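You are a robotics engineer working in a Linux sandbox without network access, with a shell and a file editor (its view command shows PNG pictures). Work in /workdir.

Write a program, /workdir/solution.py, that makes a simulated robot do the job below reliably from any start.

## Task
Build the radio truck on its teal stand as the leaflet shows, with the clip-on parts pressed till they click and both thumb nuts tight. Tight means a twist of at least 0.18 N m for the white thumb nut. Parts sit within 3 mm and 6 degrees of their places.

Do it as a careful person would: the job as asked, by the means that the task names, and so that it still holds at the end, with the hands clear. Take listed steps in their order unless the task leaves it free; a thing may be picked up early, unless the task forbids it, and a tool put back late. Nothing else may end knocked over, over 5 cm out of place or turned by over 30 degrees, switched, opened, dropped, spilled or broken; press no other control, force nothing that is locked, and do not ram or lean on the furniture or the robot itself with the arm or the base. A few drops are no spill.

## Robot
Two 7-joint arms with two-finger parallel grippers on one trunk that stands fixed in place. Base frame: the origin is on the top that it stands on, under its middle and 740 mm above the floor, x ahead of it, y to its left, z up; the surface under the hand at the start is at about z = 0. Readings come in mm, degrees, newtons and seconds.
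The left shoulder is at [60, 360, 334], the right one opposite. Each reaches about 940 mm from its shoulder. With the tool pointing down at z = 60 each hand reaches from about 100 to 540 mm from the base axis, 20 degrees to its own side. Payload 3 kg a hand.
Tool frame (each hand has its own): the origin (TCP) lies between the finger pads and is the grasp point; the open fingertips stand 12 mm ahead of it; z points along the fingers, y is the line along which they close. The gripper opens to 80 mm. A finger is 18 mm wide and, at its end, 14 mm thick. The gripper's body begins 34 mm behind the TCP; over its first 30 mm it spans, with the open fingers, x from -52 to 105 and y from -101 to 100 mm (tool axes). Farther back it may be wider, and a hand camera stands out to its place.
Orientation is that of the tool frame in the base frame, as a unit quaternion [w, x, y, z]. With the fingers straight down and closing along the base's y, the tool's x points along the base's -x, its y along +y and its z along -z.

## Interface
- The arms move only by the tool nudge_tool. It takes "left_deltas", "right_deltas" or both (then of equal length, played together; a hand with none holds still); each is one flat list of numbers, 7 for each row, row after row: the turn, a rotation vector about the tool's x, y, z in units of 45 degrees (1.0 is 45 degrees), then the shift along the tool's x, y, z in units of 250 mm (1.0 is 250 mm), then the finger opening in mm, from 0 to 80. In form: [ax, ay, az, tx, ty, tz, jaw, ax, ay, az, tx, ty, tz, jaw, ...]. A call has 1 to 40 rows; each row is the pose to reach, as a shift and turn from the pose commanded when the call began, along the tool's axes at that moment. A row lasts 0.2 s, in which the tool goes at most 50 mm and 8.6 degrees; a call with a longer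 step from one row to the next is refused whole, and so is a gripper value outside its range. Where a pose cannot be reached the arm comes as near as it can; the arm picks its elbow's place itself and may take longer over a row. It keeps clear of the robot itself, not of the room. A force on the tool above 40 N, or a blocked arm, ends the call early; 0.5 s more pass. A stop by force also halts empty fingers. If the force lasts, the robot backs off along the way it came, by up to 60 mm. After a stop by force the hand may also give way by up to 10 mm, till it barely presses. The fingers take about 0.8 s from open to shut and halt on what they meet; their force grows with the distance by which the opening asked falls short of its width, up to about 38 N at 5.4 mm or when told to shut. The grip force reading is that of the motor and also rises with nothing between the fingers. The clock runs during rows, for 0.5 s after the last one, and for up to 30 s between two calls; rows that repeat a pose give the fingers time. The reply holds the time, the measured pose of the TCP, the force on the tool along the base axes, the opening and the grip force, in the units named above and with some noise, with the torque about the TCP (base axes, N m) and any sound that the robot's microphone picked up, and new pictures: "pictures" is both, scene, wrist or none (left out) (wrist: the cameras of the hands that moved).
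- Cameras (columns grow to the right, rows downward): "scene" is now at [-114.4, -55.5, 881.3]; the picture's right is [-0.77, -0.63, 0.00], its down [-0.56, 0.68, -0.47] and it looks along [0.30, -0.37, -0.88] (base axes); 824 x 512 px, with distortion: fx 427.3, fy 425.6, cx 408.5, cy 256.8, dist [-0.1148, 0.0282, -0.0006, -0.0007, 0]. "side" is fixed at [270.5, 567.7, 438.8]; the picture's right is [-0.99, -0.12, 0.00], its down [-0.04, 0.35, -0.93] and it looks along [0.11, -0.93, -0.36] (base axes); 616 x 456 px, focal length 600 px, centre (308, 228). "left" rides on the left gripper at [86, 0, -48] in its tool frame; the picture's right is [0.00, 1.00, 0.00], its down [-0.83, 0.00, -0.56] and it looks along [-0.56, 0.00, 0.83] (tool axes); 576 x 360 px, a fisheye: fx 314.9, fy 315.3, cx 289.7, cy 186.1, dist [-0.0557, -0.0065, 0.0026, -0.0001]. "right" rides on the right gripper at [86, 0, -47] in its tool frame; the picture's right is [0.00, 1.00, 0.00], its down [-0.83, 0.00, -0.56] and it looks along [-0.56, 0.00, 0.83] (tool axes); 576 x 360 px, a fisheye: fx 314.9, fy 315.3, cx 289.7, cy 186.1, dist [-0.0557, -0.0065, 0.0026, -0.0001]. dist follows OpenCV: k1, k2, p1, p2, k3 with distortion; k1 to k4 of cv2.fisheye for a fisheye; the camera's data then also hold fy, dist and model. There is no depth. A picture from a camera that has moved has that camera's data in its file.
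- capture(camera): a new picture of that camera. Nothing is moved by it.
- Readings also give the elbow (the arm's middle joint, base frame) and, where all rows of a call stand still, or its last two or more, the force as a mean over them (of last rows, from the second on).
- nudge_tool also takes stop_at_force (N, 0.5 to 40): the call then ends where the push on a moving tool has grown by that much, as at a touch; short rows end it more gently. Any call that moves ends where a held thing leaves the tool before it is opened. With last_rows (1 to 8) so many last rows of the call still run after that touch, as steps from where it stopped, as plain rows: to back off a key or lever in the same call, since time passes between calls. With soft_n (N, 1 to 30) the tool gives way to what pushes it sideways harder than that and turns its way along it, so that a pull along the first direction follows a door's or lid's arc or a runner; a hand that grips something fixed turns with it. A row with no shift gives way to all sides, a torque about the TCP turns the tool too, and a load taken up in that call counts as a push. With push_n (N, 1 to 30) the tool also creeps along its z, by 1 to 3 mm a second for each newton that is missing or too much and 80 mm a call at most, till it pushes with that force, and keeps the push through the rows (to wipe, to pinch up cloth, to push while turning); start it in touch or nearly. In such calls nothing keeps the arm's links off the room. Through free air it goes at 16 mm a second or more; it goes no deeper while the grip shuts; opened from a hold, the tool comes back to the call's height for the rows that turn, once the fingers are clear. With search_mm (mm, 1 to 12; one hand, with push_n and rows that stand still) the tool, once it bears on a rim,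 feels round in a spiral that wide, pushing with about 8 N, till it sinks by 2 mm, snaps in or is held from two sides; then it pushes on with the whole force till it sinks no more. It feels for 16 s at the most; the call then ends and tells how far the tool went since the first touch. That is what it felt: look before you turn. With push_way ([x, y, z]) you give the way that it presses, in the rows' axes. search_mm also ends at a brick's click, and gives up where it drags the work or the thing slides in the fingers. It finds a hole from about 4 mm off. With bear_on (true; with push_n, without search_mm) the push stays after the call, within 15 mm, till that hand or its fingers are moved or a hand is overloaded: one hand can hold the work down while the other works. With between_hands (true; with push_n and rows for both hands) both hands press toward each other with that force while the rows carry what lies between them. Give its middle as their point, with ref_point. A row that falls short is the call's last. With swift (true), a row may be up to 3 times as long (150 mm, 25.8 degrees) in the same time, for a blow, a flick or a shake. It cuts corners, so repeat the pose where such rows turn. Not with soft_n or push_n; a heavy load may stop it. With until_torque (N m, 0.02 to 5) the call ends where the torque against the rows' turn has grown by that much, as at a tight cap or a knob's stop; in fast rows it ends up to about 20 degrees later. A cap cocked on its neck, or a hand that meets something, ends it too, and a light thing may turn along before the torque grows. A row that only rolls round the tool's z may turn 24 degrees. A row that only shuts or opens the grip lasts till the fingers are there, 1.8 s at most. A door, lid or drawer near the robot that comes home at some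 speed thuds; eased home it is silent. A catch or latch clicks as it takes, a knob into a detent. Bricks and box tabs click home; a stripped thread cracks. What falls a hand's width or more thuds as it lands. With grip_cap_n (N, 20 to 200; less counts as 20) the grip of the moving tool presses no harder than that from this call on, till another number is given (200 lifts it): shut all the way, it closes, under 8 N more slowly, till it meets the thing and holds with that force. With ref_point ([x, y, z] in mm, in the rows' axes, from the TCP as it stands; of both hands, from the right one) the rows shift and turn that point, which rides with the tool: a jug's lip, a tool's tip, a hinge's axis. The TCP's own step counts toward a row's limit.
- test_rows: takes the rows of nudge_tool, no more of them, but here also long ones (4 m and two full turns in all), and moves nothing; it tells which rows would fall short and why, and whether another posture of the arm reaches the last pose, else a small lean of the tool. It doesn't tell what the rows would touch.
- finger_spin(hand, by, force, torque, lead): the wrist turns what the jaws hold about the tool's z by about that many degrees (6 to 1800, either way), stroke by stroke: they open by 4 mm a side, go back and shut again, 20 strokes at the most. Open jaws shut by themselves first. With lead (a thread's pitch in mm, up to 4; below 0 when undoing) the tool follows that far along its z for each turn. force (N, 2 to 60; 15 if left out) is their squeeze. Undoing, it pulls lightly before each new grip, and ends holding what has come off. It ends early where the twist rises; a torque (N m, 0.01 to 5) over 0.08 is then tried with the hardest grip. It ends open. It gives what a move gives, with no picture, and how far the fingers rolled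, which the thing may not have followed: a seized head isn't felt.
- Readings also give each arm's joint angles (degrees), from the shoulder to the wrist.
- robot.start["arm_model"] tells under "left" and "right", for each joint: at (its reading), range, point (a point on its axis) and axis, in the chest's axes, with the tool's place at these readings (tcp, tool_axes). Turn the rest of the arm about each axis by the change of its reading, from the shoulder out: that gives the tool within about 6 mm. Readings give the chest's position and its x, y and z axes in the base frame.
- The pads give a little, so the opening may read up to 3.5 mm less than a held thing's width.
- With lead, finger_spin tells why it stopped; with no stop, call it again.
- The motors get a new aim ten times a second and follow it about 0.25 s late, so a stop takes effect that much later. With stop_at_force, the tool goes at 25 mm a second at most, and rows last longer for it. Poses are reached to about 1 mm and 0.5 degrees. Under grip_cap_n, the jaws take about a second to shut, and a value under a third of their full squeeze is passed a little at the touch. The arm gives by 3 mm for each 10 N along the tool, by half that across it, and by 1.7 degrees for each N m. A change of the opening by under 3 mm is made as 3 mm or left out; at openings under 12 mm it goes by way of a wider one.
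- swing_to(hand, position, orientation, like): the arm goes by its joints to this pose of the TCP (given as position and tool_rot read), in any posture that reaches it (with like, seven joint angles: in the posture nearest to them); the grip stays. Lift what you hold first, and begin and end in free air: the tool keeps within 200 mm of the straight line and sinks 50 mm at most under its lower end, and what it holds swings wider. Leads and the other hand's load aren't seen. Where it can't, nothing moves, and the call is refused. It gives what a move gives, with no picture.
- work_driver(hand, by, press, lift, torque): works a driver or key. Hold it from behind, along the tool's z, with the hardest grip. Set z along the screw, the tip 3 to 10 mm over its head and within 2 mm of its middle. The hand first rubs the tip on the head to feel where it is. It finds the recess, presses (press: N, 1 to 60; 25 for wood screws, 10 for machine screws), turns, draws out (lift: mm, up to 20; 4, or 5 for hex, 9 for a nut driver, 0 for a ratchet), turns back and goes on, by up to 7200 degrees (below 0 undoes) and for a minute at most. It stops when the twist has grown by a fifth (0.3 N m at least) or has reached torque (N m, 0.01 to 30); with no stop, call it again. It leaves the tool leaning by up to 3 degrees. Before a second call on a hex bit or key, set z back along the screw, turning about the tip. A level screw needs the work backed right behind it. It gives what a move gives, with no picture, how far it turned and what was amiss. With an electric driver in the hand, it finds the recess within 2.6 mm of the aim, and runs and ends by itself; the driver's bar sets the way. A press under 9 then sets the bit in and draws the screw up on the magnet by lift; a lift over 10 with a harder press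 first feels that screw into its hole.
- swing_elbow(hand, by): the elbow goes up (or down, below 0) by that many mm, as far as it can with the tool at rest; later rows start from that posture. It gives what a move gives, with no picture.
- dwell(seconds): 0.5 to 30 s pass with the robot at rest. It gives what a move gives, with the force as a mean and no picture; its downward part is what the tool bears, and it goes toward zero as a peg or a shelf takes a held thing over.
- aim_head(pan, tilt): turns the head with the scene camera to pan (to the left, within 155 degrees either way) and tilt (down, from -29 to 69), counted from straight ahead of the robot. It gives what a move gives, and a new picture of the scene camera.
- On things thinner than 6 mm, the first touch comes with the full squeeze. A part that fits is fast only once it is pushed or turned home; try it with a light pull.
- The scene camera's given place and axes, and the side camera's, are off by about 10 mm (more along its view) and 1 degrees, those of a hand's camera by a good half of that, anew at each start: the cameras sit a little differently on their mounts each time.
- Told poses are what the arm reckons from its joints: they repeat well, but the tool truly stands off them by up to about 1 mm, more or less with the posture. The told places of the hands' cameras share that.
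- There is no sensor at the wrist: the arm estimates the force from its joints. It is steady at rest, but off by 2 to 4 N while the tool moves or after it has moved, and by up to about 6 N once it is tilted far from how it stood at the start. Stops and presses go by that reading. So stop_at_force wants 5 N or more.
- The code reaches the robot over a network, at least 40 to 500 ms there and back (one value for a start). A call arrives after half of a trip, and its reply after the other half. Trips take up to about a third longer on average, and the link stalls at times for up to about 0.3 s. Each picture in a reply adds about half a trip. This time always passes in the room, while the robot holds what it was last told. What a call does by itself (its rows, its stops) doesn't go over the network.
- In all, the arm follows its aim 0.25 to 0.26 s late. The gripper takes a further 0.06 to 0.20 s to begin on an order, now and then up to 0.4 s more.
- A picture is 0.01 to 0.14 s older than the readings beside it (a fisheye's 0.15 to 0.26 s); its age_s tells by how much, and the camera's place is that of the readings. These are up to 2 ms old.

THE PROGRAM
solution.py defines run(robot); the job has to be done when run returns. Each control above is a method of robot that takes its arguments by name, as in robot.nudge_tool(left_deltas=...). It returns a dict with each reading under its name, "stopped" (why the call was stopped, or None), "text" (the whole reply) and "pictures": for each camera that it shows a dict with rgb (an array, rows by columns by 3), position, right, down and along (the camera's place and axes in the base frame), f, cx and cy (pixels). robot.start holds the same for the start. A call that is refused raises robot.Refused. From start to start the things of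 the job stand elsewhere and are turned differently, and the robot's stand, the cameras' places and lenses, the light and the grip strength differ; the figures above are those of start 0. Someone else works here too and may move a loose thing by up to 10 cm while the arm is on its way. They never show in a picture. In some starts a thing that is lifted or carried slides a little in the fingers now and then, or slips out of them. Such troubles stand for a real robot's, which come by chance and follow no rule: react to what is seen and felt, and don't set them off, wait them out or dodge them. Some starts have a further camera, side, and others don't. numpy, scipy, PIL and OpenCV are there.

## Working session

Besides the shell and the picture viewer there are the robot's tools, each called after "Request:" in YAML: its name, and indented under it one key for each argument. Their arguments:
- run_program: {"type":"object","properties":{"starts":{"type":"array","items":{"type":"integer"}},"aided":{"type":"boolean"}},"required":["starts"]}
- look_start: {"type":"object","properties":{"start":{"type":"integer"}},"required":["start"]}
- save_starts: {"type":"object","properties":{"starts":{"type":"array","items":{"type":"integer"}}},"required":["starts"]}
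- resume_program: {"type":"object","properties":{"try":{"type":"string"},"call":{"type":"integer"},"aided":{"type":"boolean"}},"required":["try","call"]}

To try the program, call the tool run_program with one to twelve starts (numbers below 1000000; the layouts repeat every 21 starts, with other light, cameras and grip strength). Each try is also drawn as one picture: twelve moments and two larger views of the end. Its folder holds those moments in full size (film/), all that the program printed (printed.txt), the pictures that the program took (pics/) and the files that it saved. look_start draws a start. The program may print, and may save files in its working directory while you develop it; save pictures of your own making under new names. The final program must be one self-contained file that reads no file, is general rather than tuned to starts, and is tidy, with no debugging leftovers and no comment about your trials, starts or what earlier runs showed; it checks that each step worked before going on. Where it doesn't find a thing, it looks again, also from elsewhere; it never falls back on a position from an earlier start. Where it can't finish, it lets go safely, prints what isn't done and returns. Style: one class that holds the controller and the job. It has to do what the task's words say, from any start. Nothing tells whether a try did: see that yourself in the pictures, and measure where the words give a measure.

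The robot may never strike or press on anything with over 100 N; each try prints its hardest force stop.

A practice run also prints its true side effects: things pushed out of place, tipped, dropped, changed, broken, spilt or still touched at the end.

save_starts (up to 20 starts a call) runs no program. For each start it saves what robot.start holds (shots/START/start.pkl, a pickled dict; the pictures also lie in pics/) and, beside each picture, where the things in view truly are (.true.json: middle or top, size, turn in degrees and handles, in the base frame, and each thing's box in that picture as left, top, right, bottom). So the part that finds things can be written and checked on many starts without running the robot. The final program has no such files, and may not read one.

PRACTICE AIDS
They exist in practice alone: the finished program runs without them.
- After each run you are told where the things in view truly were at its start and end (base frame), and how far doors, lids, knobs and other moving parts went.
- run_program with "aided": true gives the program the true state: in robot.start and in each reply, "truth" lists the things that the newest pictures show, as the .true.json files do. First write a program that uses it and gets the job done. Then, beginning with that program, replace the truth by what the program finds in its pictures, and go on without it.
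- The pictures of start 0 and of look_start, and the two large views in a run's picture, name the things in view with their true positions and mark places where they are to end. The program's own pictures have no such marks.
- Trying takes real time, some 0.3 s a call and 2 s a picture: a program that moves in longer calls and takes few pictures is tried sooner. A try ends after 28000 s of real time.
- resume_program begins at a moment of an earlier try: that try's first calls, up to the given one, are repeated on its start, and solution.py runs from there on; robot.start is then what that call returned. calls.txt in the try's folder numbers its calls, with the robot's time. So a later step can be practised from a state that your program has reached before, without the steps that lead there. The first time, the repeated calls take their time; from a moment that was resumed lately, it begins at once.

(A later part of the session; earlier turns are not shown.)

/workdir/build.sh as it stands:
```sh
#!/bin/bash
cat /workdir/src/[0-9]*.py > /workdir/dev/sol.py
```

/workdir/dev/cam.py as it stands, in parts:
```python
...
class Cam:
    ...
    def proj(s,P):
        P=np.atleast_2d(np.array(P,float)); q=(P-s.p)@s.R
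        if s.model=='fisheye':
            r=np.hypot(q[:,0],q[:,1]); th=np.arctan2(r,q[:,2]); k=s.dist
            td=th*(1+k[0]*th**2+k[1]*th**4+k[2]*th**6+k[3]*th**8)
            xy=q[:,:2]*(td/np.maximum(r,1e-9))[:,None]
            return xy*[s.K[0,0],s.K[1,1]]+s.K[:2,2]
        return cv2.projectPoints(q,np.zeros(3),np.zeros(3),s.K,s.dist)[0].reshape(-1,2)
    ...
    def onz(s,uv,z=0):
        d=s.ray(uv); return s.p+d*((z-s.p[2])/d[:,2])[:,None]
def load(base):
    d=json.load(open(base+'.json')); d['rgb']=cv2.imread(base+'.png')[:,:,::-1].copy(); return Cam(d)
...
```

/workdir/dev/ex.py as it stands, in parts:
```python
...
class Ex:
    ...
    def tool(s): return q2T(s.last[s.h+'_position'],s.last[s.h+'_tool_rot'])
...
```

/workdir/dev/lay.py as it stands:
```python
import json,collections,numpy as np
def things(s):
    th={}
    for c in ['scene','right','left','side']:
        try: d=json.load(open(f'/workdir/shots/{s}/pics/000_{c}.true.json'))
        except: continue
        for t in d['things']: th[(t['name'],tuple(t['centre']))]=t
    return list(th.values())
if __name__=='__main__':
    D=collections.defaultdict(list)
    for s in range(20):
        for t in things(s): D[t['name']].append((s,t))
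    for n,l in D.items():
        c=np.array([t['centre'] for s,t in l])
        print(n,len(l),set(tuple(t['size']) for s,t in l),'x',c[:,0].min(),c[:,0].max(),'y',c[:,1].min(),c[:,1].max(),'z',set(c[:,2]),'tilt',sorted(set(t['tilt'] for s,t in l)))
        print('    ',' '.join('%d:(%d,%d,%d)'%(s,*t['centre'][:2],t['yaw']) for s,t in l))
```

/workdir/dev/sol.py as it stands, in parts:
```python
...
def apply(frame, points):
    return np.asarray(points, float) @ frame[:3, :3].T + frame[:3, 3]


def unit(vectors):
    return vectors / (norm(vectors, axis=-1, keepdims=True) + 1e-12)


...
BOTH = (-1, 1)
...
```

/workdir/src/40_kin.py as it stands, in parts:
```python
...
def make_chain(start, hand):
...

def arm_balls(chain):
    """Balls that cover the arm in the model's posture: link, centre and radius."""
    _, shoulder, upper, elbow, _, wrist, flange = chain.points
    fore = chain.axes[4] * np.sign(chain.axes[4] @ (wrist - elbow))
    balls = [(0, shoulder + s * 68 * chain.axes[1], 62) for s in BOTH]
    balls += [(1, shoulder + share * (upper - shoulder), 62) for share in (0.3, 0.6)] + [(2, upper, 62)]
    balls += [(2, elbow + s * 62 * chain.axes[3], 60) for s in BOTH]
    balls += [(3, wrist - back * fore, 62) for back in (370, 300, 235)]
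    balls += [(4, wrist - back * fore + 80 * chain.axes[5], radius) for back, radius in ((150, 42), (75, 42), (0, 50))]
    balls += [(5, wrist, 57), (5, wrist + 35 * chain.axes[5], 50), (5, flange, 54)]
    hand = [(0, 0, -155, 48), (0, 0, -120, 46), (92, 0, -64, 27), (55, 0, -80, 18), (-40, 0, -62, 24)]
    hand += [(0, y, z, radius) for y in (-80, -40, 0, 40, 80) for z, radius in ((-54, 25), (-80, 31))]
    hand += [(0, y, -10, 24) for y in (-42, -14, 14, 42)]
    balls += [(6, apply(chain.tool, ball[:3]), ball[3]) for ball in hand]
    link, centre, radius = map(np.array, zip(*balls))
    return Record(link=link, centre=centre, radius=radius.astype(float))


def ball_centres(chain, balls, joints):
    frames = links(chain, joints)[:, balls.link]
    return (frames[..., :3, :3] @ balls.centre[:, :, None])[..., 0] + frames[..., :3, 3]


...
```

```bash
cd /workdir/dev; python3 - <<'E'
import re
s=open('../src/40_kin.py').read()
a=s.index('def arm_balls'); b=s.index('def ball_centres')
new='''def arm_balls(chain):
    """Balls that cover the arm in the model's posture: link, centre and radius."""
    _, shoulder, upper, elbow, _, wrist, flange = chain.points
    fore = chain.axes[4] * np.sign(chain.axes[4] @ (wrist - elbow))
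    plate = chain.axes[5] * chain.axes[0, 2] * SGN
    balls = [(0, shoulder + s * 68 * chain.axes[1], 62) for s in BOTH]
    balls += [(1, shoulder + share * (upper - shoulder), 62) for share in (0.3, 0.6)] + [(2, upper, 62)]
    balls += [(2, elbow + s * 62 * chain.axes[3], 60) for s in BOTH]
    balls += [(3, wrist - back * fore, 62) for back in (370, 300, 235)]
    balls += [(4, wrist - back * fore + 80 * plate, radius) for back, radius in ((150, 42), (75, 42), (0, 50))]
    balls += [(5, wrist, 57), (5, wrist + 35 * plate, 50), (5, flange, 54), (5, flange - 45 * chain.tool[:3, 2], 45)]
    hand = [(0, 0, -155, 48), (0, 0, -120, 46), (92, 0, -64, 27), (55, 0, -80, 18), (-40, 0, -62, 24)]
    hand += [(0, y, z, radius) for y in (-80, -40, 0, 40, 80) for z, radius in ((-54, 25), (-80, 31))]
    hand += [(0, y, -10, 24) for y in (-42, -14, 14, 42)]
    balls += [(6, apply(chain.tool, ball[:3]), ball[3]) for ball in hand]
    link, centre, radius = map(np.array, zip(*balls))
    return Record(link=link, centre=centre, radius=radius.astype(float))


'''
open('../src/40_kin.py','w').write(s[:a]+new.replace('* SGN','')+s[b:])
E
cd ..; ./build.sh; cd dev; cat > t_b.py <<'E'
from ex import *
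from cam import Cam
ims=[]
for s in (3,5):
    st=pickle.load(open(f'/workdir/shots/{s}/start.pkl','rb'))
    c=Cam(st['pictures']['scene']); im=np.clip(255*(c.rgb[:,:,::-1]/200.)**0.7,0,255).astype(np.uint8).copy()
    im=cv2.resize(im,None,fx=2,fy=2,interpolation=cv2.INTER_CUBIC)
    for h in('left','right'):
        ch=make_chain(st,h); B=arm_balls(ch); P=ball_centres(ch,B,st[h+'_joint angles'])[0]
        if s==3: print(h,ch.at,'\n',ch.points,'\n',ch.axes,'\n',ch.tool)
        for p,r,l in zip(P,B.radius,B.link):
            d=unit(p-c.p); 
            if d@c.R[:,2]<0.55 or l in (0,1,2,6): continue
            u=unit(np.cross(d,[0,0,1])); v=np.cross(d,u); a=np.linspace(0,6.28,30)
            cv2.polylines(im,[(2*c.proj(p+r*(np.outer(np.cos(a),u)+np.outer(np.sin(a),v)))).astype(np.int32)],True,{3:(255,0,0),4:(0,0,255),5:(0,200,0)}[l],1,cv2.LINE_AA)
    ims.append(im[:480])
cv2.imwrite('../m1.png',np.vstack(ims))
E
python3 t_b.py
```

```text
left [ 33.98  15.44   4.31 109.21  -1.46  55.39  38.84] 
 [[ 59.9 360.  333.9]
 [ 59.9 360.  333.9]
 [129.7 313.  638.5]
 [191.9 263.5 616.6]
 [475.5  37.1 466.5]
 [475.5  37.1 466.5]
 [544.  -18.2 359.5]] 
 [[ 0.    0.   -1.  ]
 [ 0.56  0.83  0.  ]
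 [-0.22  0.15 -0.96]
 [ 0.62  0.79 -0.02]
 [-0.64  0.52  0.57]
 [ 0.63  0.78  0.  ]
 [-0.   -0.    1.  ]] 
 [[ -1.    0.    0.  544.1]
 [  0.    1.    0.  -18.1]
 [ -0.    0.   -1.  259.5]
 [  0.    0.    0.    1. ]]
right [  5.87 -38.97 -18.98 165.45 -14.79  52.82   0.1 ] 
 [[  59.9 -360.   333.9]
 [  59.9 -360.   333.9]
 [-137.8 -380.3  579.6]
 [ -74.7 -400.8  628.7]
 [ 279.7 -422.   460.7]
 [ 279.7 -422.   460.7]
 [ 367.8 -422.   353.8]] 
 [[ 0.    0.    1.  ]
 [-0.1   0.99  0.  ]
 [-0.63 -0.06  0.78]
 [ 0.15  0.97  0.2 ]
 [ 0.8  -0.   -0.6 ]
 [ 0.    1.    0.  ]
 [ 0.    0.   -1.  ]] 
 [[  -1.     0.     0.   368. ]
 [   0.     1.     0.  -421.9]
 [  -0.     0.    -1.   253.8]
 [   0.     0.     0.     1. ]]
```

View /workdir/m1.png

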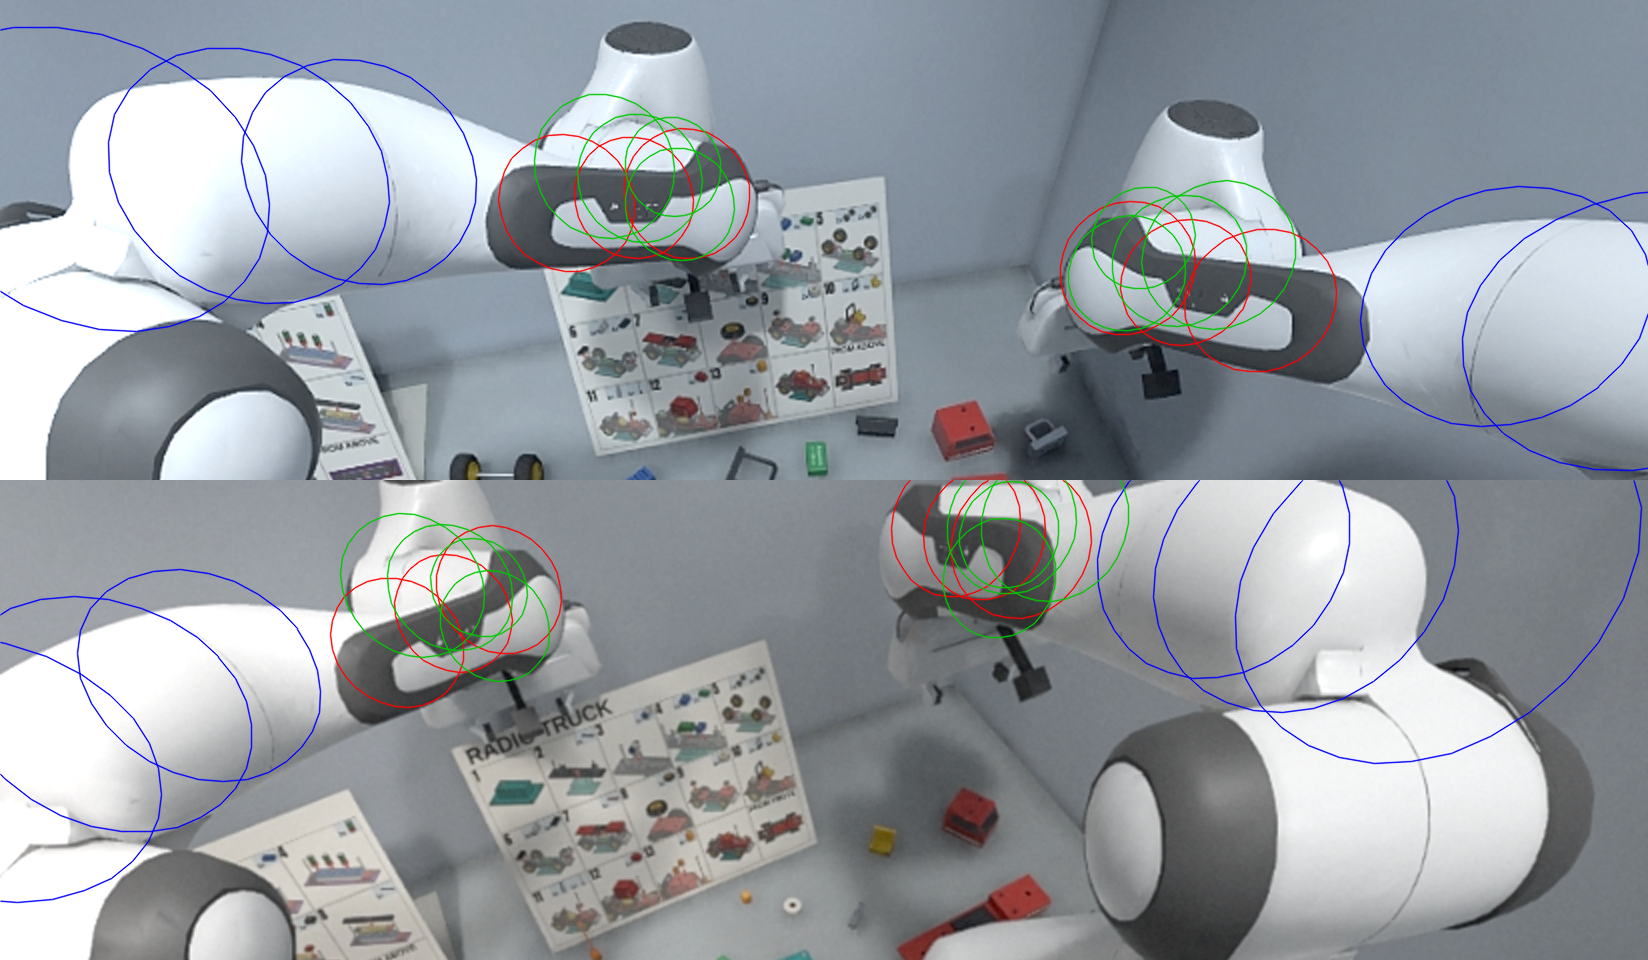

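```bash
cd /workdir/dev; python3 - <<'E'
s=open('../src/40_kin.py').read()
a=s.index('def arm_balls'); b=s.index('def ball_centres')
new='''def arm_balls(chain):
    """Balls that cover the arm in the model's posture: link, centre and radius."""
    _, shoulder, upper, elbow, _, wrist, flange = chain.points
    fore = chain.axes[4] * np.sign(chain.axes[4] @ (wrist - elbow))
    side, up = -chain.axes[5] * chain.axes[0, 2], -chain.tool[:3, 2]
    knuckle = flange + 107 * up
    balls = [(0, shoulder + s * 68 * chain.axes[1], 62) for s in BOTH]
    balls += [(1, shoulder + share * (upper - shoulder), 62) for share in (0.3, 0.6)] + [(2, upper, 62)]
    balls += [(2, elbow + s * 62 * chain.axes[3], 60) for s in BOTH]
    balls += [(3, wrist - back * fore, 62) for back in (370, 300, 235)]
    balls += [(4, wrist - back * fore + out * side, radius)
              for back, out, radius in ((175, 25, 50), (115, 65, 38), (60, 82, 42), (0, 82, 52))]
    balls += [(5, wrist + 10 * side, 58), (5, wrist + 42 * up, 46), (5, (wrist + knuckle) / 2 + 42 * up, 46),
              (5, knuckle + 38 * up, 48), (5, knuckle - 15 * up, 50)]
    hand = [(0, 0, -155, 48), (0, 0, -115, 46), (92, 0, -64, 27), (55, 0, -80, 18), (-40, 0, -62, 24), (-60, 0, -130, 30)]
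    hand += [(0, y, z, radius) for y in (-80, -40, 0, 40, 80) for z, radius in ((-54, 25), (-80, 31))]
    hand += [(0, y, -10, 24) for y in (-42, -14, 14, 42)]
    balls += [(6, apply(chain.tool, ball[:3]), ball[3]) for ball in hand]
    link, centre, radius = map(np.array, zip(*balls))
    return Record(link=link, centre=centre, radius=radius.astype(float))


'''
open('../src/40_kin.py','w').write(s[:a]+new+s[b:])
E
cd ..; ./build.sh; cd dev; cat > t_b.py <<'E'
from ex import *
from cam import Cam
ims=[]
for s,cn in ((3,'scene'),(0,'side'),(2,'side'),(4,'side'),(6,'side'),(7,'side'),(8,'side')):
    st=pickle.load(open(f'/workdir/shots/{s}/start.pkl','rb'))
    if cn not in st['pictures']: continue
    c=Cam(st['pictures'][cn]); im=np.clip(255*(c.rgb[:,:,::-1]/200.)**0.7,0,255).astype(np.uint8).copy()
    im=cv2.resize(im,None,fx=2,fy=2,interpolation=cv2.INTER_CUBIC)
    for h in('left','right'):
        ch=make_chain(st,h); B=arm_balls(ch); P=ball_centres(ch,B,st[h+'_joint angles'])[0]
        for p,r,l in zip(P,B.radius,B.link):
            d=unit(p-c.p); 
            if d@c.R[:,2]<0.55 or l in (0,1,2): continue
            u=unit(np.cross(d,[0,0,1])); v=np.cross(d,u); a=np.linspace(0,6.28,30)
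            cv2.polylines(im,[(2*c.proj(p+r*(np.outer(np.cos(a),u)+np.outer(np.sin(a),v)))).astype(np.int32)],True,{3:(255,0,0),4:(0,0,255),5:(0,200,0),6:(0,200,200)}[l],1,cv2.LINE_AA)
    ims.append(np.pad(im[:420],((0,0),(0,1648-im.shape[1]),(0,0))))
cv2.imwrite('../m1.png',np.vstack(ims[:3]))
E
python3 t_b.py
```

```text
(no output)
```

View /workdir/m1.png

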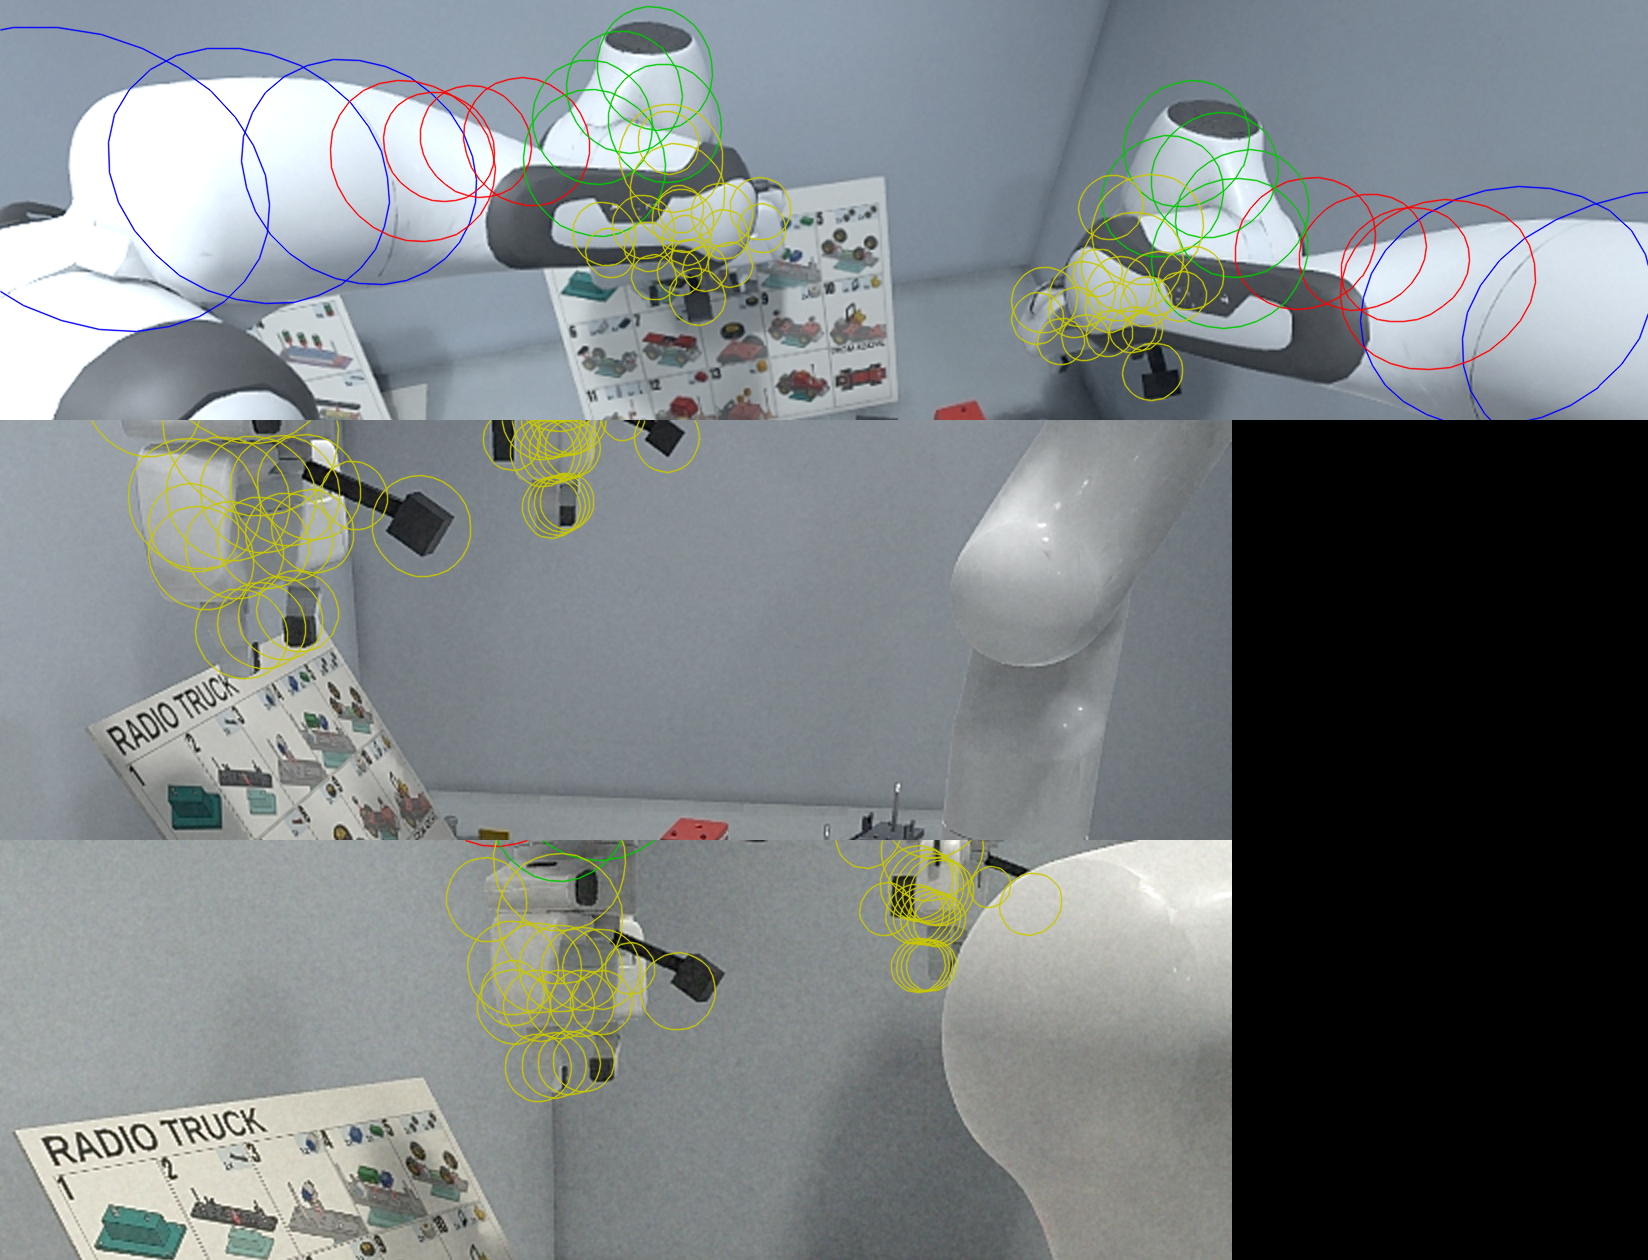

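```bash
cd /workdir; python3 - <<'E'
s=open('src/40_kin.py').read()
s=s.replace("side, up = -chain.axes[5] * chain.axes[0, 2]","side, up = chain.axes[5] * chain.axes[0, 2]")
s=s.replace("((175, 25, 50), (115, 65, 38), (60, 82, 42), (0, 82, 52))","((175, 30, 52), (135, 78, 42), (68, 80, 42), (0, 80, 50))")
s=s.replace("""(5, wrist + 10 * side, 58), (5, wrist + 42 * up, 46), (5, (wrist + knuckle) / 2 + 42 * up, 46),
              (5, knuckle + 38 * up, 48), (5, knuckle - 15 * up, 50)]""","""(5, wrist + 15 * side, 58), (5, knuckle + 38 * up, 50), (5, knuckle - 15 * up, 54)]""")
s=s.replace("(0, 0, -155, 48), (0, 0, -115, 46), (92, 0, -64, 27), (55, 0, -80, 18), (-40, 0, -62, 24), (-60, 0, -130, 30)]","(0, 0, -155, 50), (0, 0, -118, 50), (92, 0, -64, 27), (55, 0, -80, 18), (-40, 0, -62, 24)]")
open('src/40_kin.py','w').write(s)
E
./build.sh; cd dev; python3 - <<'E'
from ex import *
from cam import Cam
import json
for s in range(20):
    st=pickle.load(open(f'/workdir/shots/{s}/start.pkl','rb'))
    c=Cam(st['pictures']['scene'])
    hsv=cv2.cvtColor(c.rgb,cv2.COLOR_RGB2HSV); m=((abs(hsv[...,0].astype(int)-90)<12)&(hsv[...,1]>75)&(hsv[...,2]>25)).astype(np.uint8)
    m=cv2.morphologyEx(m,cv2.MORPH_OPEN,np.ones((3,3)))
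    n,lab,stt,ce=cv2.connectedComponentsWithStats(m); k=1+stt[1:,4].argmax() if n>1 else 0
    print(s,'stand',c.onz(ce[k],15)[0].round(),stt[k,4],'L',st['left_position'],'R',st['right_position'],st['head pan, tilt'],list(st['pictures']), np.round(st['chest position']), np.round(st['right_elbow']))
print(st.keys()); print(st['pictures']['scene'].keys())
E
```

```text
0 stand [ 348. -297.   15.] 1470 L [549.9, -104.4, 319.3] R [444.9, -500.7, 360.4] [-50.6, 61.7] ['scene', 'right', 'left', 'side'] [  0.  -0. 334.] [   3. -339.  655.]
1 stand [340. -13.  15.] 2098 L [552.8, -12.3, 287.7] R [369.7, -420.8, 284.2] [-3.3, 62.3] ['scene', 'right', 'left', 'side'] [ -0.  -0. 334.] [ -75. -317.  628.]
2 stand [330.   8.  15.] 1166 L [484.7, -24.9, 282.2] R [272.7, -401.7, 356.8] [-5.2, 60.5] ['scene', 'right', 'left', 'side'] [  0.  -0. 334.] [-206. -397.  520.]
3 stand [303.   3.  15.] 1508 L [544.2, -18.1, 259.7] R [368.1, -421.9, 254.0] [-12.6, 62.3] ['scene', 'right', 'left', 'side'] [ -0.   0. 334.] [ -75. -401.  629.]
4 stand [ 336. -307.   15.] 1757 L [566.7, -104.4, 319.6] R [431.3, -506.1, 276.7] [-37.1, 63.7] ['scene', 'right', 'left', 'side'] [ -0.  -0. 334.] [  23. -343.  658.]
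5 stand [ 308. -180.   15.] 1134 L [641.7, -32.6, 294.0] R [414.2, -488.3, 341.2] [-26.8, 63.9] ['scene', 'right', 'left', 'side'] [ -0.  -0. 334.] [ -25. -329.  648.]
6 stand [ 275. -239.   15.] 1884 L [548.9, -109.7, 299.4] R [340.5, -525.6, 355.5] [-37.6, 63.7] ['scene', 'right', 'left', 'side'] [ -0.  -0. 334.] [ -74. -290.  624.]
7 stand [347.   5.  15.] 1601 L [484.6, -22.7, 272.7] R [271.8, -402.1, 360.2] [-2.0, 66.7] ['scene', 'right', 'left', 'side'] [  0.   0. 334.] [-206. -402.  519.]
8 stand [326.   1.  15.] 1369 L [555.8, -62.9, 330.4] R [289.8, -389.0, 344.7] [-6.8, 66.8] ['scene', 'right', 'left', 'side'] [ -0.  -0. 334.] [-191. -398.  540.]
9 stand [329.  -7.  15.] 1836 L [573.4, -63.6, 347.9] R [340.0, -429.6, 360.6] [-0.3, 65.7] ['scene', 'right', 'left', 'side'] [  0.   0. 334.] [-128. -327.  599.]
10 stand [324.  -4.  15.] 1152 L [485.3, -0.7, 296.8] R [337.5, -349.1, 348.5] [-6.9, 64.4] ['scene', 'right', 'left', 'side'] [  0.   0. 334.] [-141. -366.  591.]
11 stand [319.   3.  15.] 2037 L [597.9, -56.4, 312.9] R [348.1, -438.5, 354.6] [-6.7, 64.4] ['scene', 'right', 'left', 'side'] [  0.   0. 334.] [-117. -325.  606.]
12 stand [331.  14.  15.] 1300 L [544.2, -64.8, 345.9] R [392.3, -399.5, 267.9] [-1.7, 62.2] ['scene', 'right', 'left', 'side'] [ -0.   0. 334.] [ -46. -333.  642.]
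13 stand [322. -90.  15.] 2071 L [606.6, -80.8, 319.7] R [309.6, -467.5, 329.2] [-19.1, 64.1] ['scene', 'right', 'left', 'side'] [ -0.   0. 334.] [-166. -408.  565.]
14 stand [325. -51.  15.] 1165 L [519.7, -63.2, 325.9] R [305.8, -431.5, 340.0] [-14.6, 65.3] ['scene', 'right', 'left', 'side'] [  0.  -0. 334.] [-174. -403.  558.]
15 stand [305. -50.  15.] 2139 L [476.8, -89.2, 358.4] R [339.0, -445.8, 337.3] [-6.0, 66.9] ['scene', 'right', 'left', 'side'] [  0.  -0. 334.] [-119. -314.  603.]
16 stand [ 300. -206.   15.] 1592 L [592.8, -74.0, 336.3] R [473.2, -494.9, 345.0] [-32.5, 65.8] ['scene', 'right', 'left', 'side'] [  0.   0. 334.] [  31. -349.  659.]
17 stand [295. -11.  15.] 1828 L [518.0, 39.1, 351.4] R [350.4, -381.7, 360.7] [-2.0, 63.7] ['scene', 'right', 'left', 'side'] [  0.  -0. 334.] [-128. -357.  601.]
18 stand [298.   5.  15.] 1164 L [565.1, -61.6, 361.4] R [416.7, -436.6, 360.5] [-9.5, 60.1] ['scene', 'right', 'left', 'side'] [  0.   0. 334.] [ -47. -339.  642.]
19 stand [323. -15.  15.] 1463 L [556.1, -61.5, 330.5] R [368.0, -421.6, 342.6] [-3.9, 63.9] ['scene', 'right', 'left', 'side'] [ -0.   0. 334.] [ -98. -331.  618.]
dict_keys(['stopped', 'text', 'clock', 'left_position', 'left_tool_rot', 'left_contact_force', 'left_moment', 'left_gripper_width', 'left_grasp_force', 'left_joint angles', 'left_elbow', 'right_position', 'right_tool_rot', 'right_contact_force', 'right_moment', 'right_gripper_width', 'right_grasp_force', 'right_joint angles', 'right_elbow', 'chest position', 'chest axes', 'head pan, tilt', 'pictures', 'arm_model'])
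dict_keys(['position', 'right', 'down', 'along', 'f', 'cx', 'cy', 'fy', 'dist', 'model', 'age_s', 'rgb'])
```

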